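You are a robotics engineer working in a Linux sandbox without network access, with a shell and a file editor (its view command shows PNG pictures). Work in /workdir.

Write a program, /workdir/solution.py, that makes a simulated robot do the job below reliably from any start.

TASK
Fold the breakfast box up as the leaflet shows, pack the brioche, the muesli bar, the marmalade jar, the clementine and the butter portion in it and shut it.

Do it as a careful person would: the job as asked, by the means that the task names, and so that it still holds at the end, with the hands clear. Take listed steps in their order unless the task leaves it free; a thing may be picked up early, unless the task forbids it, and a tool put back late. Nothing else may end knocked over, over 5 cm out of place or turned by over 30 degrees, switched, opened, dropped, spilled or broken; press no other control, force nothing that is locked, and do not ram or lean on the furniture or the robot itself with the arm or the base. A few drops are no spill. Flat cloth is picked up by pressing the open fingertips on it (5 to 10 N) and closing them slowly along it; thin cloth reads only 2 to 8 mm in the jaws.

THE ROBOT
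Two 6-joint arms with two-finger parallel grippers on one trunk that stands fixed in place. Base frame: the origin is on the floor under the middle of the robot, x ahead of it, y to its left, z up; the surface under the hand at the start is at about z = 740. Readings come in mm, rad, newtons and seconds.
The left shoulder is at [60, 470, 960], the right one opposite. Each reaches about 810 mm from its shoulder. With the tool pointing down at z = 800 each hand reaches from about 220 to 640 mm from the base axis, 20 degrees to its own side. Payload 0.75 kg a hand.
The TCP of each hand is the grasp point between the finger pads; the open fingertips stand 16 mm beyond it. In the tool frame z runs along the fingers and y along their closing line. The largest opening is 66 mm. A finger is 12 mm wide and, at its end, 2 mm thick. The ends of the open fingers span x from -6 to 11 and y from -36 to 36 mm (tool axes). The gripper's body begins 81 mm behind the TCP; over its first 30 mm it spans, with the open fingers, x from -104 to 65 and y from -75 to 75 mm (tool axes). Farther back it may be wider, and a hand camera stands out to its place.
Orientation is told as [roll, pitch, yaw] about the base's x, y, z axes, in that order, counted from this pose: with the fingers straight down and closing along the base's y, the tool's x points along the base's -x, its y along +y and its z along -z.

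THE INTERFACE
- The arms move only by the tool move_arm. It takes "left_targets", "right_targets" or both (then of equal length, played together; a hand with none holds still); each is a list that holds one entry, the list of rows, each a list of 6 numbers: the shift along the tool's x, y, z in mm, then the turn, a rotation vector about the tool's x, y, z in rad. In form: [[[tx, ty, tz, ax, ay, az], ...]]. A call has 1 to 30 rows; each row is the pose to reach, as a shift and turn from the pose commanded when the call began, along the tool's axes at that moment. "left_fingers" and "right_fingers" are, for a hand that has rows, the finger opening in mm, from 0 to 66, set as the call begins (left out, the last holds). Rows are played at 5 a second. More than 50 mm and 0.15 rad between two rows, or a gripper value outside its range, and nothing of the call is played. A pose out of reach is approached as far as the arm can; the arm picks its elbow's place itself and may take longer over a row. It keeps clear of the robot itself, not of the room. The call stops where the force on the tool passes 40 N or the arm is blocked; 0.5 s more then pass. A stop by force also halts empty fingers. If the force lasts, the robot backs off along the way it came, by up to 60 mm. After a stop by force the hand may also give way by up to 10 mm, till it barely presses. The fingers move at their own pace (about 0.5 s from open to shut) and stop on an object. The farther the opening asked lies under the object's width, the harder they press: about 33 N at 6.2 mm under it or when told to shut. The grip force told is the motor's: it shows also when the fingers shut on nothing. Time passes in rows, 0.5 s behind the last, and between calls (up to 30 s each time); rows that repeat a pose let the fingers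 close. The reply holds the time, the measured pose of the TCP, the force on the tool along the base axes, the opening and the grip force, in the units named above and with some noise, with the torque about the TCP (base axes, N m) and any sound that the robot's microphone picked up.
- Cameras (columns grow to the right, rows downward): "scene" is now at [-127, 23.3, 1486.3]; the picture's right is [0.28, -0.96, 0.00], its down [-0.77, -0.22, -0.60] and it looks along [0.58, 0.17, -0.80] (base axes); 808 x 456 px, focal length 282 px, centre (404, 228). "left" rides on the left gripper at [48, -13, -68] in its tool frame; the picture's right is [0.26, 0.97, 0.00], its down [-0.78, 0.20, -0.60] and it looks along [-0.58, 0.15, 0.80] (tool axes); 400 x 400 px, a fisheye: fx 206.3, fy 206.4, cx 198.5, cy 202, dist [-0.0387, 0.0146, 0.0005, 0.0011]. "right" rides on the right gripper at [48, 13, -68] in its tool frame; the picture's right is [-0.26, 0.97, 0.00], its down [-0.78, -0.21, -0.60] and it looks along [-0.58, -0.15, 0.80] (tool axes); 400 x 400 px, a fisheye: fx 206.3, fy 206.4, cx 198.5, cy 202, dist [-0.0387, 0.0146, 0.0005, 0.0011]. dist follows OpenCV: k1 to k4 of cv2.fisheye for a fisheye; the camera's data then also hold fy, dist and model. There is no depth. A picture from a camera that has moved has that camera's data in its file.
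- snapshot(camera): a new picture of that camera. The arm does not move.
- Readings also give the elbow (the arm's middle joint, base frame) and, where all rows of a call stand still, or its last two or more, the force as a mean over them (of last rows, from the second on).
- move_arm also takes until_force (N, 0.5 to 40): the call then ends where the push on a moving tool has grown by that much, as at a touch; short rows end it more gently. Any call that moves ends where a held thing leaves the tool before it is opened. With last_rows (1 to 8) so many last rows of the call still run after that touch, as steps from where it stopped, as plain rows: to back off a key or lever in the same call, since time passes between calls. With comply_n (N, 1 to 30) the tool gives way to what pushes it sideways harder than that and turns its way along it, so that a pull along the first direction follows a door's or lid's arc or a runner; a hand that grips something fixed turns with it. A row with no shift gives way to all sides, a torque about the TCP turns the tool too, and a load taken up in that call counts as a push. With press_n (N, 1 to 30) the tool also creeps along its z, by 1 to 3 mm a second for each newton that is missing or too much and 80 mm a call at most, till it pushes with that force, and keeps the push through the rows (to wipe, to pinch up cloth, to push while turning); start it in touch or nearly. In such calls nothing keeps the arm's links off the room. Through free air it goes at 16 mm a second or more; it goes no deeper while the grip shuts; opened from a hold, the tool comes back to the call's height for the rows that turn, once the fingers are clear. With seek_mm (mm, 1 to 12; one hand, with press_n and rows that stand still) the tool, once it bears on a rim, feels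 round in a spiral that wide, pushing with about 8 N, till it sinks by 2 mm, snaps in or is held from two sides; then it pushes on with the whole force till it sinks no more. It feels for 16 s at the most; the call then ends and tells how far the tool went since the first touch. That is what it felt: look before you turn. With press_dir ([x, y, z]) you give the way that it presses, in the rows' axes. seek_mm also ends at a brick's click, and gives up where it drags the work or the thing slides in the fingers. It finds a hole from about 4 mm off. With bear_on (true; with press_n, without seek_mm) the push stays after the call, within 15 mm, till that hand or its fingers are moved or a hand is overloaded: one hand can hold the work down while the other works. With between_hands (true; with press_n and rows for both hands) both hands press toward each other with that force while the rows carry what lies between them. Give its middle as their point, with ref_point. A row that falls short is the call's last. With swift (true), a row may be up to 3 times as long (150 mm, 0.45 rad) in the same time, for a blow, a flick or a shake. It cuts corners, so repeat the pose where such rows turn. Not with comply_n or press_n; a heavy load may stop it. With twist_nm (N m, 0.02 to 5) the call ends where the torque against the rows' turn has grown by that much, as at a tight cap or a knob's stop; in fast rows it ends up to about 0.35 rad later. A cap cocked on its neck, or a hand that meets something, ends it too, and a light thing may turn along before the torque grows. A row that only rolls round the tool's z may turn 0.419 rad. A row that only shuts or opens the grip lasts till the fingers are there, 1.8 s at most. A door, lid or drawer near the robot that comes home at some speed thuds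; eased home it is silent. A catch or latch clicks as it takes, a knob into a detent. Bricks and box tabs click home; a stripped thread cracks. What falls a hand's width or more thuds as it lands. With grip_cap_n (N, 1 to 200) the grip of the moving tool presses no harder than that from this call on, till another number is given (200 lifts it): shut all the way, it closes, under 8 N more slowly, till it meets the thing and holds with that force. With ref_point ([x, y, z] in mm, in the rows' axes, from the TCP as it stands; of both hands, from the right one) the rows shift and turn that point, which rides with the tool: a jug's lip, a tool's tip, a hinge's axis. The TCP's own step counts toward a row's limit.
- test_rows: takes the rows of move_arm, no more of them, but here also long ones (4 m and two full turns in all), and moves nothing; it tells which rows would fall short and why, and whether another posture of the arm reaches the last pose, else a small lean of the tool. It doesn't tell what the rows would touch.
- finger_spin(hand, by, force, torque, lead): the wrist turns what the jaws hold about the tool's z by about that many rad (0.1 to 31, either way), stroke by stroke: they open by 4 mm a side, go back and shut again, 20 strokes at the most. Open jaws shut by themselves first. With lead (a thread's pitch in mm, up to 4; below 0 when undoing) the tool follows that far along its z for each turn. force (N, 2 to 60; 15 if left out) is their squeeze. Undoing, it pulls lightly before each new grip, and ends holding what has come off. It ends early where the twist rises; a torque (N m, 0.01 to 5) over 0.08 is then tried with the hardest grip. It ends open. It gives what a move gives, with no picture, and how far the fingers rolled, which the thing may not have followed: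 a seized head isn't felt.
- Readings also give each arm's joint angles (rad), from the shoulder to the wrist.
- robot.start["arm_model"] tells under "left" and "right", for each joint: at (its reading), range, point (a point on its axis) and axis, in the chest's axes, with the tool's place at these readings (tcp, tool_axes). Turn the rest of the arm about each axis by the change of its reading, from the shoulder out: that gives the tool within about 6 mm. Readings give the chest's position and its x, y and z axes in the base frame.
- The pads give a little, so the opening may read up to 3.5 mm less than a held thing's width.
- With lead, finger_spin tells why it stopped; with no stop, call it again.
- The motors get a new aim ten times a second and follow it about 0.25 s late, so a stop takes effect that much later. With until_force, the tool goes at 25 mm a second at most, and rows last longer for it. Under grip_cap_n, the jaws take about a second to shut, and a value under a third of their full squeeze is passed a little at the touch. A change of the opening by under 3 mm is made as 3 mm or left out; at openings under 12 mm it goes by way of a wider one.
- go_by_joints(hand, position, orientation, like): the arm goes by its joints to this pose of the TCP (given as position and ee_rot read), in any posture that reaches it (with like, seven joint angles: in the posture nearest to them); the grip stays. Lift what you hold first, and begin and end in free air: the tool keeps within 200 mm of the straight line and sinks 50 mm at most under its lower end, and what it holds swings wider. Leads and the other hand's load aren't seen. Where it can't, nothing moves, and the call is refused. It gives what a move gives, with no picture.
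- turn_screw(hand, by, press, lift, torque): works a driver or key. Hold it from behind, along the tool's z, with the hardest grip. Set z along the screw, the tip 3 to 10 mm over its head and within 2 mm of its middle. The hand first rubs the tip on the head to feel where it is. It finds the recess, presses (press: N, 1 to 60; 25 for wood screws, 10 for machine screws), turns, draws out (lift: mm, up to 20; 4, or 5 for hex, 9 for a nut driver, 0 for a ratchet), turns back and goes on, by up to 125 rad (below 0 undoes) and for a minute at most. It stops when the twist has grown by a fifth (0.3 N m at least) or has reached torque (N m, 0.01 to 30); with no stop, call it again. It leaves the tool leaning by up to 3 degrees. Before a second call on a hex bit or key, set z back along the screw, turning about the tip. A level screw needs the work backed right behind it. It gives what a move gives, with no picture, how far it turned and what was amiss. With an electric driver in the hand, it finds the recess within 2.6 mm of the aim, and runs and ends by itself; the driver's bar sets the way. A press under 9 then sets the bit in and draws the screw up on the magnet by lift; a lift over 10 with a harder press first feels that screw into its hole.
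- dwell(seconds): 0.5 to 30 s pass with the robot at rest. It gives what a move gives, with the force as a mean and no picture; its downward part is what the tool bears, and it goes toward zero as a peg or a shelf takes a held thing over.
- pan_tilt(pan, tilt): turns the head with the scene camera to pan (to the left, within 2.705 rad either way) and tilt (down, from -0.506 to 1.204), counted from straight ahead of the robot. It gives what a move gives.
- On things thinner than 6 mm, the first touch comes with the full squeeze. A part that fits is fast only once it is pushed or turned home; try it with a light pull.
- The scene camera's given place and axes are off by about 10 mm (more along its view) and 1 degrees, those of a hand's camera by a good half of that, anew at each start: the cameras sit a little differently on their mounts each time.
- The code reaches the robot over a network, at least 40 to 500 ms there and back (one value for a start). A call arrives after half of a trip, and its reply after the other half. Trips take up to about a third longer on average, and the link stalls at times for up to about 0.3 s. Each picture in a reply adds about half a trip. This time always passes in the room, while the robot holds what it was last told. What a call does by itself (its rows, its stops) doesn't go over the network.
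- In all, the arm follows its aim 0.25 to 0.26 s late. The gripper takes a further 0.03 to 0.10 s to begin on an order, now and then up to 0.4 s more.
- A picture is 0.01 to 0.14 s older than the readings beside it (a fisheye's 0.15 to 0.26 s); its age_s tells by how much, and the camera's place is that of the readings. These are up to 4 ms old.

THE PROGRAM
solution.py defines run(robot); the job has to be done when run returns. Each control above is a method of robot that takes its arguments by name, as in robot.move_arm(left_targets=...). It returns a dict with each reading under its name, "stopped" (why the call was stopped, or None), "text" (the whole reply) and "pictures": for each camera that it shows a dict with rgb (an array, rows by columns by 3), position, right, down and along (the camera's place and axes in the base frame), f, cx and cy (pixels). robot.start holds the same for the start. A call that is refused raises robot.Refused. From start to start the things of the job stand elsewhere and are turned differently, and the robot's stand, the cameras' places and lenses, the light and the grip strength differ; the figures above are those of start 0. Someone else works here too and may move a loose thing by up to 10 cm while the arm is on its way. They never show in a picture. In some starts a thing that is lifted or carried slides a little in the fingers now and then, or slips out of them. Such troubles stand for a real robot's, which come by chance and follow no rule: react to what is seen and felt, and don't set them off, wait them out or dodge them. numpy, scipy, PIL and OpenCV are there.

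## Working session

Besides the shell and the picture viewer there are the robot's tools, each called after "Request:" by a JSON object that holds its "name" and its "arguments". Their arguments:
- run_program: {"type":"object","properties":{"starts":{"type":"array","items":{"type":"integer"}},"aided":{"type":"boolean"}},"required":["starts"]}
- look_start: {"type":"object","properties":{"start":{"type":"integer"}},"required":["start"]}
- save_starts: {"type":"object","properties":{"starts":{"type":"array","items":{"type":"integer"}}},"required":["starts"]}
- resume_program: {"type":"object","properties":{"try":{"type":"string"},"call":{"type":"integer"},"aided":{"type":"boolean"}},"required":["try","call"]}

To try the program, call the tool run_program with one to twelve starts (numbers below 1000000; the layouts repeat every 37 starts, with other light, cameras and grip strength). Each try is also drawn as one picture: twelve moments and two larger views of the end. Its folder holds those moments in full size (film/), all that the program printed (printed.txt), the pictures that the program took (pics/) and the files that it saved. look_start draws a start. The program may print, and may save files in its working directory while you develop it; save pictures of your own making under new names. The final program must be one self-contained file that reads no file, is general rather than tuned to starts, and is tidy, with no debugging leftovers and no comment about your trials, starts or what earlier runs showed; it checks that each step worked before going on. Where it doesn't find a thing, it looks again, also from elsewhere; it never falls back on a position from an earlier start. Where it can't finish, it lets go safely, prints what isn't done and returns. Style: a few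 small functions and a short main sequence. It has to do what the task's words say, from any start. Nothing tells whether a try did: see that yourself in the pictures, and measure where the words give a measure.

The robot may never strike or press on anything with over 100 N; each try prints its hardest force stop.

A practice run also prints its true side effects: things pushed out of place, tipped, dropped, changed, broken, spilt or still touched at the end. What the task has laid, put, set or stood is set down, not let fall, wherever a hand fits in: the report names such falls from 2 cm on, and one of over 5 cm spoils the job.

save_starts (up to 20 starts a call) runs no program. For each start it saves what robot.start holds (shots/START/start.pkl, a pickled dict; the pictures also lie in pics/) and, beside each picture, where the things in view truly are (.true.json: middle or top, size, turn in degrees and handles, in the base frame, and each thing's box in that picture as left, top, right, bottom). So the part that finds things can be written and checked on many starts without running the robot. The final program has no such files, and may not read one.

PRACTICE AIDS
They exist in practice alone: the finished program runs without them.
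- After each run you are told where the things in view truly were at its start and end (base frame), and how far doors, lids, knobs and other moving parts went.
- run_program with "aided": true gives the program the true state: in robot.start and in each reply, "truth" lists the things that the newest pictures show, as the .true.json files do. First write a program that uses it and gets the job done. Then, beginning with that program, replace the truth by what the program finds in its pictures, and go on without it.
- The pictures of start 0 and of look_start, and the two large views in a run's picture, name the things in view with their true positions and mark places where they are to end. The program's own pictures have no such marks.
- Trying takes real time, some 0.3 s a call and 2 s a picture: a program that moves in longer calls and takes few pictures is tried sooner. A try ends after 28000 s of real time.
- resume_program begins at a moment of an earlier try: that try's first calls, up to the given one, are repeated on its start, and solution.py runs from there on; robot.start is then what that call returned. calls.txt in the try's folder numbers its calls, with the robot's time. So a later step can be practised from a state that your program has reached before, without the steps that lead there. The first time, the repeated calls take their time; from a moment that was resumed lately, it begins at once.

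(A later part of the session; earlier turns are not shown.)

```bash
cd /workdir; cat dev/p5_fold.py dev/p6_front.py
```

```text
# ---------------------------------------------------------------- plans: paths of a hand, given the box

def outward(name):
    """The signs of x and y in the part of the blank where this panel's crease lies."""
    return np.sign(PANELS[name][1])


def turning(box, name, hand, angles):
    return np.array([box.crease(name) @ bent(a) @ hand for a in angles])


def plan_slide(box):
    return np.array([box.frame @ pose((0, -70, CARD), DOWN)])


def plan_lift_ear(ear):
    """One fingertip stands at the ear's crease, the other takes its end by the edge, and the hand rolls."""
    x, y = outward(ear)
    return lambda box: turning(box, ear, across((28, -25 * x * y, 0.5), 3), range(0, 53, 4))


def plan_lever(ear):
    """The lifted ear, taken across its width, is the lever that gets its side off the table."""
    x, y = outward(ear)
    return lambda box: turning(box, PANELS[ear][0], across((29.4, 123 * x * y, 5.5)), range(0, 57, 4))


def plan_roll_side(side):
    """One fingertip stands in the crease, the other finger lies against the side's edge, and the hand rolls."""
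    return lambda box: turning(box, side, across((29 * np.cos(box.angles[side] * DEG) - 1, 0, 2.5)), range(0, 51, 5))


def plan_fold(name, hand, start, end):
    return lambda box: turning(box, name, hand, np.linspace(box.angles[name] if start is None else start, end, 25))


def plan_hold(name, hand):
    return lambda box: turning(box, name, hand, [box.angles[name]])


def plan_side(side):
    """The box is lifted on the way, so that a bent ear can pass the panel under it."""
    lifts = [pose(UP * z) for z in np.interp(np.linspace(88, 145, 25), (92, 120, 129, 136), (0, 10, 10, 0))]
    return lambda box: lifts @ plan_fold(side, gripping(36, 0, 180), 88, 145)(box)


def plan_ear(ear):
    x, y = outward(ear)
    return plan_fold(ear, gripping(34, -40 * x * y, 90 * x * y), None, 150)


# ---------------------------------------------------------------- handling the box

def arrive(job, arm, plan, opening, back=60, flip=None, look=True):
    """Brings a hand before the start of a plan, looks at the box from there and gives the path as it then is."""
    if flip is None:
        flip = FLIPS[np.argmax(job.room.eases(arm, plan(job.box)))]
    job.body.travel(arm, backed(plan(job.box)[0] @ flip, back), opening)
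    if look:
        job.look(arm)
    return plan(job.box) @ flip


def take_panel(job, arm, plan, flip=None):
    """Grips a panel by its faces at the start of a plan and gives the path."""
    for _ in range(3):
        path = arrive(job, arm, plan, 32, flip=flip)
        job.body.move(arm, [backed(path[0], 30), path[0]], 12)
        job.body.grip(arm, 0, rows=1)
        if 1.0 < arm.opening < 14:
            return path
        let_go(job, arm)
    raise Trouble("the fingers find no card")


def let_go(job, arm, opening=26, back=60):
    job.body.move(arm, [arm.aim, arm.aim, backed(arm.aim, back)], 15, opening, grip_cap_n=200)


def place_box(job, tasks, handles, turns=range(-42, 29, 7)):
    """Moves the box, by the best of these handles, to where the arms can do these tasks."""
    body, room, arm = job.body, job.room, job.body.right
    job.locate_food([job.view()])
    for _ in range(3):
        eases = [room.ease(arm, plan(job.box)) for plan in handles]
        plans = [plan for plan, ease in zip(handles, eases) if ease >= min(0.2, max(eases))]
        goal = room.best_frame(job.box, tasks + [(arm, *plans)], turns)
        clear_way(job, room.swept(job.box, goal, tasks))
        if np.allclose(goal, job.box.frame):
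            return
        way = np.array([blend(job.box.frame, goal, t) for t in np.linspace(0, 1, 12)]) @ inv(job.box.frame)
        eases = [room.eases(arm, way @ plan(job.box)[0]) for plan in plans]
        best = np.argmax([min(e.max(), 1) for e in eases])
        hand = handles[plans[best]](job, arm, plans[best], FLIPS[np.argmax(eases[best])])[0]
        lift, force = (0, -8 * UP) if plans[best] is plan_slide else (2, 0 * UP)
        body.move(arm, [(raised(blend(job.box.frame, goal, t) @ inv(job.box.frame) @ hand, lift), force)
                        for t in np.linspace(0, 1, 6)], 10)
        job.box.frame = goal
        let_go(job, arm, min(66, arm.opening + 22))
        job.look(arm)


def press_blank(job, arm, plan, flip):
    path = arrive(job, arm, plan, 50, flip=flip)
    job.body.move(arm, [backed(path[0], 15), path[0]], 10)
    return path


def lift_ear(job, ear):
    body, arm, press = job.body, job.body.right, -13 * UP
    for _ in range(6):
        path = arrive(job, arm, plan_lift_ear(ear), 66)
        crease = job.box.crease(ear)
        landing = pose(crease[:3, 0] * 3) @ path[0]
        body.move(arm, [raised(landing, 10)], free=True)
        body.move(arm, [landing, (landing, -4 * UP)], 4)
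        path = raised(path, np.clip(arm.tip[2, 3] - landing[2, 3], -3, 4))
        rocking = [pose(-crease[:3, 0]) @ turn(path[0, :3, 3], crease[:3, 1], -a * DEG) @ path[0] for a in np.linspace(0.5, 3, 9)]
        body.move(arm, [(rocking[0], press)], 4)
        smooth = body.move(arm, [(T, press) for T in rocking], 4, 30, grip_cap_n=5); rp(body, 'pinch', arm)
        smooth &= body.move(arm, [(raised(T, i / 6), press * min(1, 1.6 - i / 10)) for i, T in enumerate(path[1:])], 4); rp(body, 'roll', arm)
        job.box.angles[ear] = 24 if arm.opening > 40 else 3
        body.wait(2)
        body.move(arm, [raised(arm.aim, z) for z in (4, 6, 8)] + [raised(path[-5], 60)], 15, 66, grip_cap_n=200)
        job.look(arm, {ear: (0, 45)})
        if job.box.angles[ear] > 16:
            return
        press = press - UP * (2 if smooth else -3)
    raise Trouble(f"the {ear} doesn't come off the table")


def take_ear(job, arm, plan, flip=None):
    """Grips a lifted ear across its width at the start of a plan and gives the path."""
    for _ in range(3):
        path = arrive(job, arm, plan, 66, 70, flip)
        job.body.move(arm, [backed(path[0], 45), path[0]], 10)
        job.body.grip(arm, 30, 14, rows=4)
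        if arm.opening > 36:
            return path
        let_go(job, arm, 66)
    raise Trouble("the fingers find no ear")


def lever_side(job, ear):
    body, arm, side = job.body, job.body.right, PANELS[ear][0]
    for _ in range(4):
        if job.box.angles[ear] <= 16:
            lift_ear(job, ear)
        place_box(job, [(arm, plan_roll_side(side)), (arm, plan_side(side))], {plan_lever(ear): take_ear})
        path = take_ear(job, arm, plan_lever(ear))
        body.move(arm, [(T, -3 * UP) for T in path], 6)
        body.wait(3)
        job.box.angles[side] = 27
        away = raised(backed(path[-1], 3), 2)
        body.move(arm, [away] * 4 + [backed(away, 45), backed(path[4], 80)], 12, 66, grip_cap_n=200)
        job.look(arm, {side: (0, 45), ear: (-10, 45)})
        if job.box.angles[side] > 14:
            return
    raise Trouble(f"the {side} side doesn't come off the table")


def flatten_ear(job, ear):
    """Pushes the lever back in line with its side, where it won't jam."""
    body, arm, (x, y) = job.body, job.body.right, outward(ear)
    R = (job.box.crease(PANELS[ear][0]) @ across((0, 0, 0), -15))[:3, :3]
    path = arrive(job, arm, lambda box: np.array([pose(apply(box.crease(ear) @ bent(a), (45, -22 * x * y, 1.5)), R)
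                                                  for a in (45, 20, -8)]), 0, 20, look=False)
    body.move(arm, list(path), 6); rp(body, 'poke', arm)
    body.wait(2)
    body.move(arm, [path[0], backed(path[0], 40)])
    job.box.angles[ear] = 6


def roll_side(job, side):
    body, arm = job.body, job.body.right
    for _ in range(6):
        angle, span = job.box.angles[side], 58 * np.cos(job.box.angles[side] * DEG)
        if angle > 46:
            return
        path = arrive(job, arm, plan_roll_side(side), min(66, span + 16), 75)
        body.move(arm, [backed(path[0], 15), (path[0], -3 * UP)], 8)
        body.grip(arm, span - 5, 12)
        body.move(arm, [(T, -6 * UP) for T in path], 5); rp(body, 'rolled', arm)
        body.wait(3)
        job.box.angles[side] = rest = 0.62 * (angle + 41)
        body.move(arm, list(path[max(1, round((rest - angle) / 5)):][::-1]), 8)
        let_go(job, arm, min(66, span + 16), 75)
        job.look(arm, {side: (10, 70)})
    raise Trouble(f"the {side} side doesn't come up")


def crease_side(job, side):
    """Bends a side far inward and holds it there, so that it springs back to about upright."""
    body, arm = job.body, job.body.right
    for enough in (81, 79, 75):
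        roll_side(job, side)
        path = arrive(job, arm, plan_side(side), 52)
        start = pose(apply(job.box.crease(side) @ bent(job.box.angles[side]), (36, 0, 0)), path[0, :3, :3])
        body.move(arm, [backed(start, 40), start], 12)
        body.move(arm, [blend(start, path[0], t) for t in np.linspace(0, 1, 7)], 12, 0, grip_cap_n=10)
        body.grip(arm, 0, rows=1); rp(body, 'shut', arm)
        if body.move(arm, [(T, -2 * max(0, i - 20) * UP) for i, T in enumerate(path)], 10):
            body.wait(5); rp(body, 'low', arm)
        body.move(arm, list(path[::-2]), 10)
        let_go(job, arm)
        job.box.angles.update({side: 86, side + " front ear": -5, side + " back ear": -5})
        job.look(arm, {side: (40, 100)})
        if job.box.angles[side] > enough:
            return
    raise Trouble(f"the {side} side doesn't stay up")


def side_handles(*sides):
    return {plan_hold(side, gripping(38, 0, 180)): take_panel for side in sides}


def raise_side(job, ears):
    """Raises the side that has the handiest of these ears and tells which it is."""
    ear = max(ears, key=lambda ear: min(1, job.room.ease(job.body.right, plan_lift_ear(ear)(job.box))))
    side = PANELS[ear][0]
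    lever_side(job, ear); mark(job, 'flatten ' + side)
    flatten_ear(job, ear)
    crease_side(job, side)
    return side


def raise_sides(job):
    arm = job.body.right
    place_box(job, [(arm, *map(plan_lift_ear, EARS))], {plan_slide: press_blank}, place_of(job.box.frame)[2:])
    first = raise_side(job, EARS)
    second = "far" if first == "near" else "near"
    ears = [ear for ear in EARS if second in ear]
    place_box(job, [(arm, *map(plan_lift_ear, ears)), (arm, *map(plan_lever, ears)), (arm, plan_roll_side(second)),
                    (arm, plan_side(second))], side_handles(first))
    raise_side(job, ears)


def plan_pin(box):
    """The left fingertips come down on the end of the blank."""
    return np.array([box.crease("front") @ across((100, 0, z), 48) @ pose(R=rz(90 * DEG)) for z in (15, 5)])


def crease_panel(job, name, plans, seconds, rest):
    """Overbends a panel and holds it, so that it springs back to about this angle."""
    body, arm = job.body, job.body.right
    for _ in range(3):
        path = take_panel(job, arm, job.room.easiest(job.box, arm, *plans))
        held = body.move(arm, list(path), 12); rp(body, 'over', arm)
        if held:
            body.wait(seconds)
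            body.move(arm, list(path[round(14 * (1 - max(0, job.box.angles[name]) / rest)):][::-1]), 12)
            held = arm.opening > 1.0
        job.box.angles[name] = rest
        let_go(job, arm)
        if held:
            return
        job.look(arm, {name: (-12, 92)})
    raise Trouble(f"the {name} doesn't stay folded")


def fold_ears(job):
    body, left, right = job.body, job.body.left, job.body.right
    place_box(job, [(left, plan_pin)] + [(right, plan_ear(ear)) for ear in EARS], side_handles("near", "far"))
    body.retire(right)
    pin = arrive(job, left, plan_pin, 50, 40, look=False)
    body.move(left, [*pin, (pin[1], -7 * UP)], 10)
    for ear in EARS:
        crease_panel(job, ear, [plan_ear(ear)], 4, 87)
    let_go(job, left, 50, 90)
    body.retire(left)


# ---------------------------------------------------------------- the front wall

def rocked(box, angle):
    """The box with its front lifted, while the end of its lid stays on the table."""
    return Box(box.frame @ turn(np.array([0, -388, 0]), (1, 0, 0), angle * DEG), box.angles)


def ploughing(box, front, over, opening):
    """The left hand and its force where one fingertip has raised the front wall and bent the inner wall over."""
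    tip = (-2, 0, 58) + apply(bent(90 + over / 2), (6.9, 0, 0)) + apply(bent(90 + over), (35, 0, -1.5))
    force = -np.interp(over, (0, 18, 45, 70, 126), (1.5, 3, 2, 0.5, 0)), 0, -np.interp(over, (0, 60, 126), (0, 4, 7))
    lean, crease = np.interp(front + over, (24, 90, 180, 216, 250), (46, 42, 18, 4, -6)), box.crease("front")
    hand = across(apply(bent(front - 90), tip + (0, 50, 0)), lean, -np.interp(lean, (0, 15, 30, 45), (38, 33, 22, 5)))
    return crease @ hand @ pose((0, opening / 2, 0)), (crease @ bent(front - 90))[:3, :3] @ force


def plan_plough(box):
    return np.array([ploughing(box, min(a, 90), max(0, a - 90), 50 * (a > 80))[0] for a in range(24, 241, 12)])


def plan_steady(box):
    """The right hand rocks the box by its near side, sets it down and holds that side all but upright."""
    return np.array([rocked(box, rock).crease("near") @ bent(lean) @ gripping(38, 65, 195)
                     for rock, lean in ((0, box.angles["near"]), (8, 72), (1, 76), (0, 86))])


def plan_press(box):
    """The right fingertips come down on the ridge of the doubled wall."""
    return np.array([box.crease("front") @ across((-4, -75, z), -3) @ pose(R=rz(90 * DEG)) for z in (80, 63)])


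def roll_front(job):
    """Raises the front wall, rolls the inner wall over the ears and pinches both. Gives the left hand's pose."""
    body, left, right = job.body, job.body.left, job.body.right
    steady = take_panel(job, right, plan_steady)
    box, flip = job.box, FLIPS[np.argmax(job.room.eases(left, plan_plough(job.box)))]
    front, over = max(24, box.angles["front"] - 12), max(0, box.angles["top"] + box.angles["inner"] - 25)
    body.move(right, [steady[1 if front < 30 else 3]], 10)
    start = ploughing(box, front, over, 62 * (over > 0))[0] @ flip
    body.travel(left, backed(start, 50), 62 * (over > 0))
    body.move(left, [start], 10)
    body.move(right, [steady[2 if front < 30 else 3]], 6)
    stages = [([(a, over) for a in np.linspace(front, 82, 10)], 62 * (over > 0))]
    for low, high, opening in ((0, 80, 62), (80, 115, 50), (115, 140, 40), (140, 160, 28)):
        stages.append(([(90, max(a, over)) for a in range(low, high, 4)], opening))
    for angles, opening in stages:
        pushes = [(T @ flip, force) for T, force in (ploughing(box, *a, opening) for a in angles)]
        holds = [(steady[3], -7 * UP - force * (1, 1, 0)) for _, force in pushes]
        body.together({left: pushes, right: holds}, 5, {left: opening}); st(job, opening, left)
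    for _ in range(4):
        hold = box.crease("front") @ across((1 - left.opening / 2, 50, 24), 0, -38) @ flip
        body.move(left, [(hold, -5 * UP)] * 8, 5, 0); st(job, 'full', left)
    return hold


def bear_down(body, arm, T, reading):
    """Presses down at a pose ever harder, till the force reads this much."""
    force = 8
    for _ in range(6):
        if not body.move(arm, [(T, -force * UP)] * 2, 4):
            return
        rp(body, 'bear %d' % force, arm)
        force += np.clip(0.6 * (reading - np.linalg.norm(arm.force)), 0, 12)


def latch_front(job, hold):
    """Presses the ridge down while the left fingers keep the walls together. Tells whether the tabs clicked."""
    body, left, right = job.body, job.body.left, job.body.right
    job.box.angles.update({"front": 90, "top": 90, "inner": 90, "far": 89, "near": 89, "far front ear": 90, "near front ear": 90})
    body.clicked = False
    above, ridge = arrive(job, right, plan_press, 9, 25)
    body.move(right, [above], 5, free=True)
    for _ in range(4):
        body.move(left, [hold] * 6, 5, 0, grip_cap_n=6); st(job, 'soft', left)
        bear_down(body, right, ridge, 34); st(job, 'borne', right)
        body.grip(left, 13, rows=15); st(job, 'o13', left)
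        if body.clicked:
            break
    body.move(left, [hold] * 3 + [raised(hold, 70)], 10, 24); st(job, 'out', left)
    bear_down(body, right, ridge, 34)
    body.retire(left); st(job, 'gone', right)
    body.move(right, [ridge, backed(ridge, 80)], 15)
    return body.clicked


def fold_front(job):
    left, right = job.body.left, job.body.right
    for _ in range(3):
        place_box(job, [(left, plan_plough), (right, plan_steady), (right, plan_press)], side_handles("far", "near"))
        hold = roll_front(job)
        let_go(job, right)
        if 6 < left.opening < 14 and latch_front(job, hold):
            return job.look(right)
        let_go(job, left, 66, 80)
        job.body.retire(left)
        job.box.angles.update(front=52, top=40, inner=70, far=83, near=83)
        job.look(right, {"inner": (-40, 100), "front": (0, 90)})
    raise Trouble("the front wall doesn't latch")
```

```bash
cd /workdir; cat dev/p7_lid.py dev/p7b_pack.py
```

```text
# ---------------------------------------------------------------- the back wall and the lid

def plan_hold_front(y, heading):
    return plan_hold("front", pose((0, 0, 3.5)) @ gripping(30, y, heading))


def plan_tip_back(box):
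    """The tray is tipped onto its back wall, which the table keeps flat."""
    crease, hand = box.crease("back"), plan_hold_front(0, 180)(box)[0]
    return np.array([crease @ bent(-a) @ inv(crease) @ hand for a in np.linspace(0, 92, 20)])


def plan_wing(wing, heading=105):
    x = outward(wing)[0]
    return plan_fold(wing, gripping(37, -54 * x, heading * x), None, 172)


def plan_flap(box):
    """The lid is lowered while its flap is bent, so that the hand can follow."""
    stages = np.linspace((box.angles["back"], box.angles["flap"]), (28, 135), 25)
    return np.array([box.folded({"back": back}).crease("flap") @ bent(a) @ gripping(30, 0, 160) for back, a in stages])


FRONT_HANDLES = {plan_hold_front(0, heading): take_panel for heading in (180, 205)}
FRONT_HOLDS = [plan_hold_front(20, heading) for heading in (205, 218)]


def raise_back(job):
    body, arm = job.body, job.body.right
    tasks = [(arm, lambda box, plan=plan: plan(box.folded({"back": 30})))
             for plan in (plan_wing("far wing"), plan_wing("near wing"), plan_flap)]
    for _ in range(3):
        place_box(job, [(body.left, *FRONT_HOLDS), (arm, plan_tip_back)] + tasks, FRONT_HANDLES)
        if job.box.angles["back"] > 20:
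            return
        path = take_panel(job, arm, plan_tip_back)
        body.move(arm, [(T, -UP * max(0, i - 13)) for i, T in enumerate(path)], 20); rp(body, 'tipped', arm)
        body.wait(15)
        body.move(arm, list(path[::-1]), 20)
        job.box.angles["back"] = 30
        let_go(job, arm, 40)
        job.look(arm, {"back": (0, 60)})
    raise Trouble("the back wall doesn't come up")


def fold_lid_edges(job):
    body, left = job.body, job.body.left
    body.retire(body.right)
    hold = take_panel(job, left, job.room.easiest(job.box, left, *FRONT_HOLDS))[0]
    body.move(left, [(hold, -8 * UP)])
    for wing in ("far wing", "near wing"):
        crease_panel(job, wing, [plan_wing(wing, heading) for heading in (105, 98)], 8, 89)
    crease_panel(job, "flap", [plan_flap], 5, 79)
    let_go(job, left, 40)
    body.retire(left)


def pushing_lid(box, angle):
    """The right hand and its force where it has turned the lid this far from flat."""
    back, reach = min(angle, 90), np.interp(angle, (30, 90, 110, 125, 150), (150, 110, 60, 60, 120))
    p = apply(bent(back), (58, 0, 0)) + apply(bent(angle), (reach, 0, -1.5))
    force = np.interp(angle, (30, 90, 110), (0, 2, 4)) * bent(angle)[:3, 2]
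    crease = box.crease("back")
    return crease @ across(p, np.interp(angle, (30, 90, 150), (82, 45, 0))), crease[:3, :3] @ force


def plan_shut(box):
    return np.array([pushing_lid(box, angle)[0] for angle in range(25, 181, 5)])


def plan_tuck(box):
    """The left fingertips stop the tray, rise before the flap, push it in and go down with it."""
    return np.array([box.crease("front") @ across((x, 0, z), 58) @ pose(R=rz(90 * DEG))
                     for x, z in ((4, 45), (30, 55), (30, 118), (0, 113), (-29, 102), (-21, 74))])


def push_lid(job):
    """The right hand pushes the lid over, and the left one tucks the flap in as it comes down."""
    body, left, right = job.body, job.body.left, job.body.right
    tuck = arrive(job, left, plan_tuck, 20)
    body.move(left, tuck[:1], 10)
    flip = FLIPS[np.argmax(job.room.eases(right, plan_shut(job.box)))]
    arrive(job, right, plan_shut, 0, flip=flip, look=False)

    def pushes(*angles):
        return [(T @ flip, force) for T, force in (pushing_lid(job.box, angle) for angle in angles)]
    body.move(right, pushes(*range(25, 154, 4)), 12); rp(body, 'pushed', right)
    body.move(left, tuck[1:-1], 8); rp(body, 'tuck', left)
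    body.together({left: tuck[-1:], right: pushes(167)}, 4); rp(body, 'down', left)
    body.move(left, [backed(tuck[-1], 60)], 10)
    if body.move(right, pushes(170), 4) and right.tip[2, 3] < right.aim[2, 3] + 2:
        rp(body, 'entered', right)
        home = pushes(180)[0][0]
        body.move(right, pushes(177) + [(home, -8 * UP)] * 8, 4)
    rp(body, 'home', right)
    body.move(right, [right.aim, raised(right.aim, 80)], 10)


def shut_lid(job):
    body = job.body
    for _ in range(4):
        place_box(job, [(body.right, plan_shut), (body.left, plan_tuck)], FRONT_HANDLES)
        body.retire(body.right)
        push_lid(job)
        body.retire(body.right)
        body.retire(body.left)
        job.box = track_lid(job.box, job.view()); print('lid', job.box.angles['back'], job.box.angles['lid'])
        if job.box.angles["lid"] > 85:
            return
    raise Trouble("the lid doesn't stay shut")


# ---------------------------------------------------------------- packing

FINGER = ((0, 2, -6, 6), (-12, 7, -10, 8), (-24, 12, -15, 10), (-39, 19, -21, 12), (-55, 24, -26, 14))   # z, thickness, x from, to


def grasps(food, skew=False):
    """Hands that grip a food, in its frame, the widths that they grip and how awkward they are."""
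    yaws = range(0, 180, 15) if food.round else (0, 90) if food.slab[0] < 50 else (0,)
    ways = grid(yaws, range(-48, 49, 6), [0] if food.round else (-14, -7, 0, 7, 14), [0], [0])
    if skew and not food.round:
        ways = grid(yaws, range(-48, 49, 12), (-14, 0, 14), (-17, 0, 17), np.array([-0.3, 0, 0.3]) * (food.slab[0] - 30))
    yaw, pitch, roll, askew, shift = ways.T
    widths = np.where(yaw == 90, *food.slab[:2])
    heights = np.maximum(food.grip_height, 3 + (widths / 2 + 6) * np.abs(roll) * DEG)
    turns = Rotation.from_euler("ZYX", np.c_[yaw + askew, pitch, roll] * DEG).as_matrix()
    hands = np.array([pose((x, 0, z + 8), R @ DOWN) for x, z, R in zip(shift, heights, turns)])
    return backed(hands, -8), widths, np.abs(ways[:, 1:]) @ (1 / 150, 1 / 50, 1 / 150, 1 / 250)


def tray_gap(box, points):
    """How far points lie outside the space between the walls, with the back wall still leaning out."""
    return slab_gap(apply(inv(box.frame), points) + (0, 12, 0), 200, 200, np.inf, 2)


def handling(job, arm, food, frames, hands, widths, awkwardness):
    """How well an arm can hold a food at each of these frames, for each way round of the hand and each grasp."""
    poses, others = frames[:, None] @ hands, [other for other in job.room.food if other is not food]
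    fingers = np.array([[(x, s * (width / 2 + 4 + y), z, 1) for z, thickness, *xs in FINGER for x in xs
                         for y in (0, thickness) for s in (-1, 1)] + list(HAND.T) for width in widths])
    scores = []
    for flip, ease in zip(FLIPS, job.room.eases(arm, np.stack([raised(poses, 40), poses], -3), False)):
        points = fingers @ np.swapaxes((poses @ flip)[..., :3, :], -1, -2)
        gap = tray_gap(job.box, points)
        gap = np.maximum(np.where(tray_gap(job.box, poses[..., None, :3, 3]) < 0, -gap, gap - 10), points[..., 2] - TABLE - 62)
        gap = np.minimum(gap, nearest(others, points)).min(-1)
        scores.append(np.minimum(np.minimum(ease * 1.5, 1 - awkwardness), 0.6 + 0.4 * np.tanh(gap / 8) - awkwardness / 2))
    return np.array(scores)


def best_transfer(job, food, arms, targets, skew=False):
    """The best way to take a food to one of these frames: score, arm, grasp, width and frame."""
    hands, widths, _ = ways = grasps(food, skew)
    scores = np.array([handling(job, arm, food, np.array([food.frame, *targets]), *ways) for arm in arms])
    scores = np.minimum(scores[:, :, :1], scores[:, :, 1:]) + 0.1 * (scores[:, :, :1] + scores[:, :, 1:])
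    arm, flip, target, grasp = best = np.unravel_index(scores.argmax(), scores.shape)
    return scores[best], arms[arm], hands[grasp] @ FLIPS[flip], widths[grasp], targets[target]


def slots(job, food):
    x, y, angle = food.slot
    return [job.box.frame @ pose((x, y, CARD), rz((angle + a) * DEG)) for a in range(0, 360, 30 if food.round else 180)]


def plan_stopover(job, food, arms, taken, onward):
    """Like best_transfer: to a place on the table, clear of these points, where the onward arm can take it again."""
    places = grid(range(280, 541, 20), range(-120, 301, 20), range(0, 360, 30))
    outline = spread(places, grid(*(np.linspace(-side / 2, side / 2, 4) for side in food.slab[:2]), [5]))
    x, y, _ = np.moveaxis(apply(inv(job.room.table), outline), -1, 0)
    clear = KDTree(taken[:, :2]).query(outline[..., :2], distance_upper_bound=150)[0].clip(0, 150)
    others = nearest([other for other in job.room.food if other is not food], outline)
    gap = np.min([clear - 10, others, x - 10, TABLE_SIZE[1] - 15 - y, job.room.gap(outline)], (0, 2))
    upright = np.array([pose(UP * food.grip_height, DOWN)]), [food.slab[1]], 0
    reach = {arm: handling(job, arm, food, lying(places), *upright).max((0, 2)) for arm in {*arms, onward}}
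    plans = []
    for arm in arms:
        worth = np.min([reach[arm] + 0.3, reach[onward], gap / 15], 0) + (gap + clear.min(1)) / 1500
        targets = list(lying(places)[np.argsort(worth)[-24:]])
        plain = best_transfer(job, food, [arm], targets)
        plans.append(plain if plain[0] > 0.3 else best_transfer(job, food, [arm], targets[::2], True))
    return max(plans, key=lambda plan: plan[0])


def plan_packing(job, food, arms):
    """Like best_transfer: to the box if that can be done, which adds 2 to the score, else to a stopover."""
    direct = best_transfer(job, food, arms, slots(job, food))
    if direct[0] > (0.1 if food.fetched else 0.55):
        return direct[0] + 2, *direct[1:]
    return plan_stopover(job, food, arms, job.box.points(), job.body.right)


def swivel(job, food):
    """Pushes one end of a food that no hand can grip, so that it comes to point at the nearer shoulder."""
    body, (length, width, *_) = job.body, food.slab
    arm = min(body.arms, key=lambda arm: np.linalg.norm(food.frame[:3, 3] - arm.shoulder))
    x, y, _ = np.sign(apply(inv(food.frame), arm.shoulder))
    pushes = [np.array([reaching(arm, apply(food.frame, (end * x * length * 0.3, -end * y * (width / 2 + d), 9)), tilt) @ flip
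                        for d in (28, -20)]) for end in (1, -1) for tilt in (20, 35, 48) for flip in FLIPS]
    start, end = max(pushes, key=lambda push: min(job.room.eases(arm, push, False)[0], 0.6))
    body.travel(arm, raised(start, 60), 0)
    body.move(arm, [start, end, blend(end, start, 0.2), raised(blend(end, start, 0.2), 70)], 8)
    body.retire(arm)


def carry(job, arm, food, start, end):
    """Carries a gripped food, no higher than it has to go. Tells whether it is still in the fingers."""
    line, others = np.linspace(start[:3, 3], end[:3, 3], 16), [other for other in job.room.food if other is not food]
    reach = food.slab[0] / 2 + 30
    height = 75 if tray_gap(job.box, line).min() < reach else 50 if nearest(others, line).min() < reach else 15
    turns = [arm.tip_at(q)[:3, :3] for q in np.linspace(*(arm.joints_for(raised(T, height)) for T in (start, end)), 16)]
    way = [pose(p + UP * height, R) for p, R in zip(line, turns)]
    held, before = arm.opening - 12, job.box.frame
    if not job.body.move(arm, way, 12, free=True, holding=True):
        return False
    if tray_gap(job.box, line[-1]) < 0:
        job.look(arm)
        end = job.box.frame @ inv(before) @ end
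    return job.body.move(arm, [raised(end, height), raised(end, 6), end], 6, holding=True) and arm.opening > held


def transfer(job, food, arm, planner):
    """Takes a food to where the planner wants it. Gives the plan's score, or 0 if the food didn't get there."""
    body, others = job.body, [other for other in job.room.loose if other is not food]
    for _ in range(3):
        _, _, hand, width, _ = planner(job, food, [arm])
        body.travel(arm, raised(food.frame @ hand, 80), 66)
        expected = food.frame[:3, 3]
        if not job.seek(food, job.view(arm), others, expected[:2], 120):
            return 0
        if np.linalg.norm(food.frame[:3, 3] - expected) < 25:
            break
    score, _, hand, width, target = planner(job, food, [arm]); print(food.name, arm.name, '%.2f' % score, place_of(food.frame).round(), place_of(target).round(), 'tilt %.0f' % (np.arccos(-hand[2, 2]) / DEG))
    if score < 0.05:
        return 0
    start, end = food.frame @ hand, target @ hand
    body.play({arm: arm.swing([arm.joints_for(raised(start, 70))])}, {arm: min(66, width + 18)}, True)
    body.move(arm, [raised(start, 12), start], 6)
    body.grip(arm, 0, food.squeeze, 10); fp(job, 'grip', arm, food)
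    arrived = arm.opening > width - 18 and carry(job, arm, food, start, raised(end @ inv(start) @ arm.tip, 1.5))
    if arrived:
        food.frame = target
    fp(job, 'set', arm, food)
    body.move(arm, [arm.aim] * 3 + [raised(arm.aim, 80)], 8, min(66, arm.opening + 10), grip_cap_n=200)
    return score * arrived


def clear_way(job, taken):
    """Sets aside the food that lies where the box or the hands are about to go, at these points."""
    body, planner = job.body, partial(plan_stopover, taken=taken, onward=job.body.left)
    for _ in range(8):
        foods = [food for food in job.room.loose if nearest([food], taken).min() < 8]
        plans = {food: planner(job, food, body.arms) for food in foods}
        food = max(plans, key=lambda food: plans[food][0], default=None)
        if food is None or plans[food][0] < 0.1:
            return
        arm = plans[food][1]
        body.retire(body.left if arm is body.right else body.right)
        transfer(job, food, arm, planner)
        body.retire(arm)
        job.locate_food([job.view()])


def plan_corners(box):
    return np.array([box.frame @ pose((x, y, 10), rz(45 * DEG) @ DOWN) for x, y in ((60, -50), (60, 50), (-40, 50), (-60, 190))])


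def pack(job):
    body = job.body
    place_box(job, [(body.right, plan_corners)], FRONT_HANDLES)
    body.retire(body.right)
    for _ in range(24):
        job.box = track(job.box, [job.view()], {})
        plans = {food: plan_packing(job, food, body.arms) for food in job.locate_food(job.overviews())}
        if not plans:
            break
        food = max(plans, key=lambda food: plans[food][0] - tray_gap(job.box, food.frame[:3, 3]) / 1000)
        score, arm, *_ = plans[food]
        if score < 0.1:
            swivel(job, food)
        else:
            score = transfer(job, food, arm, plan_packing)
            food.fetched, food.packed = food.fetched or score > 0, score > 2
            body.retire(arm)
        if not job.room.loose:
            return
    raise Trouble("not packed: " + ", ".join(food.name for food in job.room.loose))
```

```bash
cd /workdir; cat dev/sub.py; cat dev/off.py; cat dev/t_clear.py; cat dev/t_zone.py; cat brief; cat sec; ./sec 109_start5 fold_front end 170 | head -80
```

```text
def sub(f, a, b, n=1):
    f = '/workdir/dev/' + f; s = open(f).read(); assert a in s, (f, a); open(f, 'w').write(s.replace(a, b) if n == 0 else s.replace(a, b, n))
def swap(f, name, new):
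    """Replaces a top-level function or class."""
    import re
    f = '/workdir/dev/' + f; s = open(f).read(); m = re.search(r'^(def|class) %s\b.*?(?=^\S|\Z)' % name, s[:], re.S | re.M)
    i = m.start(); j = re.compile(r'^\S', re.M).search(s, s.index('\n', i)); j = j.start() if j else len(s)
    open(f, 'w').write(s[:i] + (new.strip('\n') + ('\n\n\n' if j < len(s) else '\n') if new else '') + s[j:])
import sys
exec(open('solution.py').read())
s = pickle.load(open('shots/26/start.pkl', 'rb')); L, R = Arm('left', s), Arm('right', s)
class F: pass
def mkroom(leaf, edge, foody):
    room = Room(pose((leaf, -300, 740)), pose((edge, min(-700, foody - 800), 740)))
    f = F(); f.frame, f.size = pose((420, foody + 30, 760)), np.array([400, 60, 40.]); room.food['x'] = f
    return room
ROOMS = [(690, 225, 100), (545, 225, 0), (600, 225, -40), (720, 280, -100)]
B0 = pose((400, -230, 740), rz(-10 * DEG))
def entry(run, n): return [e for e in pickle.load(open(f'runs/{run}/log.pkl', 'rb'))['log'] if e['n'] == n][0]
def overlay(view, boxes, k=2, crop=None):
    im = cv2.resize(np.asarray(view.lens['rgb']), None, fx=k, fy=k, interpolation=cv2.INTER_CUBIC)
    for b, c in zip(boxes, ((0, 255, 0), (255, 0, 0), (0, 80, 255))):
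        P = (view.project(contours(b, view)[2]) + .5) * k - .5
        for p in P: cv2.circle(im, tuple(np.clip(p, -9, 5000).round().astype(int).tolist()), 1, c, -1)
    if 'dist' not in view.lens:
        x, y = np.clip(P.mean(0).astype(int) - 400, 0, np.array(im.shape[1::-1]) - 800); im = im[y:y + 800, x:x + 800]
    return im
def show(*ims): cv2.imwrite('/tmp/o.png', np.hstack(ims)[..., ::-1])
exec(open(sys.argv[1]).read()) if len(sys.argv) > 1 else exec(sys.stdin.read())
exec(open('dev/t_zone.py').read())
for n in eval(os.environ['N']):
    job = mkjob(n); o = []; t0 = time.time()
    def clear(tasks, turns):
        goal = job.room.best_frame(job.box, tasks, turns); taken = job.room.swept(job.box, goal, tasks)
        for _ in range(8):
            plans = {f: plan_stopover(job, f, job.body.arms, taken, job.body.left) for f in job.room.loose if nearest([f], taken).min() < 8}
            if not plans: break
            f = max(plans, key=lambda f: plans[f][0]); sc, arm, hand, w, tg = plans[f]
            o.append('%s%s%.1f(%d,%d)' % (f.name[:2], arm.name[0].upper(), sc, *tg[:2, 3]))
            if sc < .1: o[-1] += '!!'; break
            f.frame = tg
        job.box.frame = goal; o.append('|')
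    for st_ in stages(job): clear(*st_)
    job.box.angles.update({'back': 30, 'flap': 79, 'far wing': 88, 'near wing': 88}); clear([(job.body.right, plan_corners)], range(-42, 29, 7))
    for i in range(14):
        if not job.room.loose: break
        plans = {food: plan_packing(job, food, job.body.arms) for food in job.room.loose}
        food = max(plans, key=lambda food: plans[food][0] - tray_gap(job.box, food.frame[:3, 3]) / 1000); sc, arm, hand, w, tg = plans[food]
        if sc % 2 < .6 or sc < 0: o.append('%s%s%.1f' % (food.name[:2], arm.name[0].upper(), sc))
        if sc < .1: o[-1] += '!SW%s' % place_of(food.frame).round(); break
        food.frame, food.packed, food.fetched = tg, sc > 2, True
    print(n, *o, i, '%.0fs' % (time.time() - t0), flush=True)
import os
RM = pickle.load(open('dev/rooms.pkl', 'rb')); ALL = pickle.load(open('dev/all.pkl', 'rb')); Room.best_frame = _best
def mkjob(n):
    rb = F(); rb.start = s; job = Job(rb); T = ALL[n]
    job.room = Room(*RM[n]) if n not in (21, 24, 25, 26, 31, 32) else Room(lying((720, -250, 0)), lying((200, -750, 0)))
    for f in job.room.food: f.frame = lying((*T[f.name]['centre'][:2], T[f.name]['yaw']))
    b = T['breakfast box']; job.box = Box(lying((*b['centre'][:2], b['yaw'] % 360 - 180)))
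    return job
def stages(job):
    L, R = job.body.arms; A = job.box.angles; TU = range(-42, 29, 7)
    yield [(R, *map(plan_lift_ear, EARS)), (R, plan_slide)], place_of(job.box.frame)[2:]
    ear = max(EARS, key=lambda ear: min(1, job.room.ease(R, plan_lift_ear(ear)(job.box)))); side = PANELS[ear][0]; A[ear] = 25
    yield [(R, plan_roll_side(side)), (R, plan_side(side)), (R, plan_lever(ear))], TU
    A[ear] = -5; A[side] = 85; second = 'far' if side == 'near' else 'near'; ears = [e for e in EARS if second in e]
    yield [(R, *map(plan_lift_ear, ears)), (R, *map(plan_lever, ears)), (R, plan_roll_side(second)), (R, plan_side(second)), (R, *side_handles(side))], TU
    A[second] = 85
    yield [(L, plan_pin)] + [(R, plan_ear(e)) for e in EARS], TU
    A.update(dict.fromkeys(EARS, 87))
    yield [(L, plan_plough), (R, plan_steady), (R, plan_press)], TU
    A.update(front=90, top=90, inner=90)
    yield [(L, *FRONT_HOLDS), (R, plan_tip_back)] + [(R, lambda box, plan=plan: plan(box.folded({"back": 30}))) for plan in (plan_wing("far wing"), plan_wing("near wing"), plan_flap)], TU
if 'Z' in os.environ:
  for n in eval(os.environ.get('N', 'range(37)')):
    job = mkjob(n); foods = job.room.food; job.room.food = []; o = []; hit = set()
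    for tasks, turns in stages(job):
        job.box.frame = job.room.best_frame(job.box, tasks, turns)
        e = min([job.room.footing(job.box, job.box.frame[None])[0]] + [max(job.room.ease(a, p(job.box)) for p in ps) for a, *ps in tasks])
        P = np.concatenate([np.linspace(P, np.roll(P, 1, 0), 6).reshape(-1, 3) for P in map(job.box.outline, PANELS)])
        hit |= {f.name[:2] for f in foods if f.gap(P).min() < 10}
        o.append('%d,%d,%d:%.1f' % (*place_of(job.box.frame).round(), e))
    print(n, 'edge', apply(job.room.table, (250, 1220, 0))[1].round(), *o[3:], '| min early', min(float(x.split(':')[1]) for x in o[:3]), len(hit), flush=True)
#!/bin/sh
cd /workdir; date +%T; for d in $(ls -d runs/${1}_*); do echo "#### $d $(grep '^==' $d/log.txt | awk '{printf "%s:%s ", substr($2,1,9), $(NF-1)}')"; grep -E 'ERR|!!|Error|Trouble|^home' $d/log.txt | sed -E 's/box\[.* ERR/ERR/' | cut -c1-${2:-130} | head -${3:-12}; done
#!/bin/sh
# sec RUN from to [width]
awk -v a="^== $2" -v b="^== $3" '$0~a{p=1} $0~b{p=0} p{print}' /workdir/runs/$1/log.txt | sed -E 's/ \(the read.*//; s/the force on the tool passed its limit //; s/, 74[12]\]/]/; s/ t0 / /' | grep -vE '^(  File|    )' | cut -c1-${4:-130}
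== fold_front 315 t=670
frame [ 440. -180.  -21.] foot 0.5 [1.2, 0.7, 1.2, 3.2] 1s
  look 320 box[415, -295] -7 
  look 327 box[440, -181] -20 
frame [ 439. -181.  -20.] foot 0.5 [1.2, 0.6, 1.3, 3.1] 0s
  look 332 box[440, -181] -20 
0 out [15. 95.] in [15. 95.] o0 e [ 1.  0. -4.] F [-2.3 -0.8 -0.7] box [1. 4.] f78 t7 i6 fnan fFE87 n86 nFE88
62 out [23. 46.] in [-34.  69.] o62 e [ 5. -1. -5.] F [-3.9 -3.7 -7.9] box [2. 7.] f91 t44 i41 fnan fFE98 n85 nFE108
50 out [ 7. 34.] in [-42.  42.] o50 e [-3.  7. -8.] F [-0.3 -2.  -2.9] box [3. 6.] f88 t38 i88 fnan fFE89 n85 nFE89
40 out [ 4. 31.] in [-36.  31.] o40 e [-6.  8. -4.] F [ 1.  -0.8 -0.2] box [3. 4.] f89 t38 i102 fnan fFE89 n85 nFE89
28 out [ 2. 31.] in [-27.  28.] o29 e [-4.  4.  0.] F [-0.4 -1.9 -1.7] box [4. 8.] f89 t42 i110 fnan fFE90 n86 nFE90
full out [ 1. 30.] in [-8. 30.] o9 e [ 5. -0.  6.] F [-0.8 -0.1  0.9] box [ 7. 13.] f90 t55 i123 fnan fFE90 n87 nFE90
full out [ 1. 29.] in [-8. 29.] o8 e [-4.  1.  5.] F [ 0.3 -0.4 -1. ] box [ 6. 10.] f90 t59 i120 fnan fFE90 n88 nFE90
full out [ 1. 30.] in [-8. 29.] o8 e [-4.  2.  5.] F [ 0.4 -0.3 -0.8] box [ 6. 10.] f90 t59 i120 fnan fFE90 n88 nFE90
full out [ 1. 30.] in [-8. 29.] o8 e [-4.  2.  5.] F [ 0.5 -0.2 -0.9] box [ 6. 10.] f90 t59 i120 fnan fFE90 n88 nFE90
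  look 354 box[444, -187] -21 nearFE=90 inner=120 front=90 top=60 farFE=90 near=88 far=88 
soft out [-0. 31.] in [-9. 31.] o8 e [-2. -2.  7.] F [0.2 0.4 2.7] box [-2.  4.] f90 t60 i120 f88 fFE90 n88 nFE90
bear 8 e[-2  0  1] F[-10  -6  14] o8 box[449, -186, 743] -20 t1 
bear 17 e[-2  0  1] F[-7 -5 21] o8 box[449, -186, 743] -20 t1 
bear 24 e[-3  0  1] F[-8 -4 28] o8 box[449, -186, 743] -20 t1 
bear 27 e[-3  0  1] F[-9 -6 28] o8 box[449, -186] -20 t1 
  !! stopped in row 2 (right hand): at 42 N
borne out [-8. 64.] in [-8. 64.] o8 e [0. 0. 0.] F [ 0.2 -0.1 -4. ] box [-2.  1.] f90 t62 i118 f88 fFE90 n88 nFE90
o13 out [ 1. 31.] in [-11.  31.] o12 e [-1. -1.  7.] F [1.3 2.1 8.5] box [-3.  3.] f90 t56 i117 f88 fFE90 n88 nFE90
soft out [ 2. 31.] in [-8. 31.] o10 e [-1. -1.  7.] F [1.3 2.1 8.3] box [-2.  2.] f90 t56 i120 f88 fFE90 n88 nFE90
bear 8 e[-2  0  1] F[-7 -4 12] o8 box[450, -185] -20 top=57 
bear 19 e[-2  0  0] F[ 7  5 25] o8 box[450, -186] -20 inner=117 top=63 
bear 24 e[-2  0  0] F[ 5  4 28] o8 box[450, -186] -20 
bear 27 e[-3  0  0] F[ 2  1 27] o8 box[450, -186] -20 
  !! stopped in row 2 (right hand): at 40 N
borne out [-10.  61.] in [-10.  61.] o8 e [0. 0. 0.] F [ 0.2 -0.1 -4. ] box [-2.  2.] f90 t82 i98 f89 fFE90 n89 nFE90 heard: click, click
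o13 out [ 3. 30.] in [-9. 30.] o13 e [-1. -2.  6.] F [1.2 2.  5.3] box [-2.  2.] f90 t81 i98 f89 fFE90 n89 nFE90
out out [10. 82.] in [-13.  82.] o24 e [  2.   3. -12.] F [ 2.2  3.3 14.3] box [-4.  1.] f90 t81 i98 f89 fFE90 n89 nFE90
bear 8 e[-3 -1 -3] F[-9 -6  6] o8 box[449, -184] -20 top=81 inner=98 
bear 20 e[-12  -9 -29] F[-1  1  1] o8 box[450, -183] -20 
bear 32 e[-21 -15 -49] F[2 2 2] o8 box[450, -183] -20 
bear 44 e[-25 -19 -60] F[10  6 12] o8 box[449, -184] -20 
bear 54 e[-25 -19 -60] F[ 3  3 19] o8 box[449, -184] -20 
bear 63 e[-25 -19 -60] F[ 5  5 27] o9 box[449, -184] -20 
gone out [-36.   4.] in [-36.   3.] o9 e [-26.  17. -60.] F [ -2.7   2.  -29.5] box [-4.  1.] f90 t81 i98 f89 fFE90 n89 nFE90
  look 381 box[450, -182] -20 
== raise_back 381 t=799
frame [ 455. -160.   -7.] foot 0.7 [0.7, 1.3, 1.2, 0.7, 3.0, 2.5] 1s
  look 387 box[450, -182] -20 
  look 394 box[452, -161] -8 top=80 inner=100 
frame [ 453. -161.   -7.] foot 0.7 [0.7, 1.4, 1.4, 0.5, 3.0, 2.5] 1s
  look 399 box[452, -161] -8 
tipped e[2 3 4] F[-5 -2 22] o10 box[438, -271, 838] -7 t85 inner=103 top=78 back=85 farBE=89 
  look 408 box[450, -162] -8 top=74 inner=105 farBE=83 
frame [ 455. -160.   -7.] foot 0.7 [0.7, 1.3, 1.2, 0.7, 3.0, 2.5] 1s
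  look 413 box[450, -162] -8 
  look 420 box[455, -159] -7 
frame [ 455. -159.   -7.] foot 0.7 [0.8, 1.3, 1.3, 0.5, 3.0, 2.4] 1s
== fold_lid_edges 420 t=890
  look 426 box[455, -159] -7 back=30 
  look 434 box[455, -157] -7 inner=107  ERR [-0.1  3.6 -0.6] {}
over e[ 0 -2 -2] F[3 0 0] o6 box[454, -157, 743] -8 t1 farW=148 flap=-27 lid=-10 
  look 444 box[460, -150] -9 flap=-5 farW=88  ERR [-1.1  0.3  0. ] {'flap': (0, -5)}
  look 449 box[460, -150] -9 lid=-1  ERR [-1.6  2.   0. ] {'flap': (0, -5)}
over e[-3  2 -2] F[-6 -2  3] o6 box[459, -150] -9 nearW=148 flap=-20 lid=-7 
  look 459 box[458, -151] -9 flap=-4 nearW=88 lid=-1  ERR [-1.3  1.9  0.3] {'flap': (0, -4)}
  look 464 box[458, -151] -9  ERR [-1.2  1.8  0.3] {'flap': (0, -4)}
over e[ 1 -4 -1] F[-4 -6  4] o2 box[458, -151] -8 flap=135 
  look 473 box[458, -151] -8 flap=79 
== pack 475 t=1036
frame [ 425. -200.   -7.] foot 1.2 [1.1, 3.4] 0s
  look 480 box[458, -151] -8 top=72 
  look 487 box[426, -201] -7 top=69 inner=109 
frame [ 426. -201.   -7.] foot 1.2 [1.1, 3.4] 0s
  food 493 marm H 0.90 [-0.2  0.9  0. ]
marmalade jar right 2.96 [ 473. -158.   23.] tilt 30
grip hand[ 2. -1. -8.] box[168. 155.  20.] yaw28 tilt0 g6.9 e[ 2  1 -1] F[3 2 1] o39 box[426, -201] -7 
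  look 500 box[426, -201] -7 
set hand[ 2. -0. -9.] box[42. 46. 23.] yaw51 tilt0 g7.4 e[-1 -2 -2] F[-2 -2  4] o39 box[426, -201] -7 
  food 508 brio H 0.39 [3.5 1.3 1.2]
brioche right 2.78 [ 402. -250.  173.] tilt 14
grip hand[  3.  -2. -10.] box[-84. 262.  17.] yaw-24 tilt1 g5.0 e[ 1 -1 -4] F[-3 -3  3] o50 box[428, -194] -7 top=46 front=52 nearFE=86 inner=68 near=85 far=85 
  look 516 box[428, -194] -7  ERR [-0.4  1.4 -0.4] {'near front ear': (90, 86)}
set hand[ 4.  1. -9.] box[-16. -60.  20.] yaw-1 tilt1 g4.0 e[-1 -1 -1] F[0 0 3] o50 box[428, -194] -7 
  food 524 clem H 0.58 [ 1.5 -0.3  0. ]
```

```bash
cd /workdir; for d in runs/10[4-9]_*; do echo "$d: $(awk '/^== fold_front/{p=1} p' $d/log.txt | grep -oE '^== [a-z_]+|top=[0-9]+| t[0-9]{2} i[0-9]+' | sed -E 's/== (.{7}).*/|\1/; s/top=//; s/ i[0-9]+//; s/ t/t/' | uniq | tr '\n' ' ')"; done
```

```text
runs/104_start0: |fold_fr t30 t25 t26 t30 t39 t56 t58 60 t59 63 71 74 82 t82 t89 t90 89 93 t93 |raise_b 90 86 |fold_li == pack 84 |shut_li == end 
runs/104_start1: 
runs/104_start2: |fold_fr t62 t71 t74 t73 t67 t66 66 t66 76 82 85 t85 t93 t94 94 t94 |raise_b 89 |fold_li == pack |shut_li 87 94 == end 
runs/104_start4: |fold_fr t54 t49 t58 t59 60 t60 67 71 75 79 t79 t90 t92 90 t91 |raise_b 88 85 |fold_li == pack 83 |shut_li == end 
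runs/104_start5: 
runs/104_start6: |fold_fr t55 t52 t51 t50 t57 t59 t60 60 t60 62 68 73 75 t75 t79 79 81 89 t90 |raise_b 82 |fold_li == pack 80 |shut_li == end 
runs/105_start1: 
runs/106_start5: 
runs/107_start1: 
runs/108_start5: 
runs/109_start1: |fold_fr t49 t41 t40 t43 t57 t59 60 t60 62 74 81 82 t82 t90 89 91 t93 |raise_b 90 85 |fold_li == pack 83 |shut_li == end 
runs/109_start10: 
runs/109_start11: |fold_fr t41 t32 t35 t41 t57 t58 t59 60 t60 61 81 84 88 t88 t92 91 t93 |raise_b 86 |fold_li == pack 84 |shut_li == end 
runs/109_start2: 
runs/109_start3: 
runs/109_start5: |fold_fr t44 t38 t42 t55 t59 60 t60 t62 t56 57 63 t82 t81 81 t81 |raise_b 80 78 74 |fold_li == pack 72 69 46 
runs/109_start8: |fold_fr t52 t48 t47 t46 t58 t59 59 t60 66 74 80 84 85 t85 t89 88 t88 |raise_b 86 82 |fold_li == pack 80 |shut_li == end 
runs/109_start9: |fold_fr t52 t40 t42 t46 t58 t59 60 t60 63 76 80 t80 t89 t90 89 91 93 t94 |raise_b 91 89 85 |fold_li == pack 83 
```

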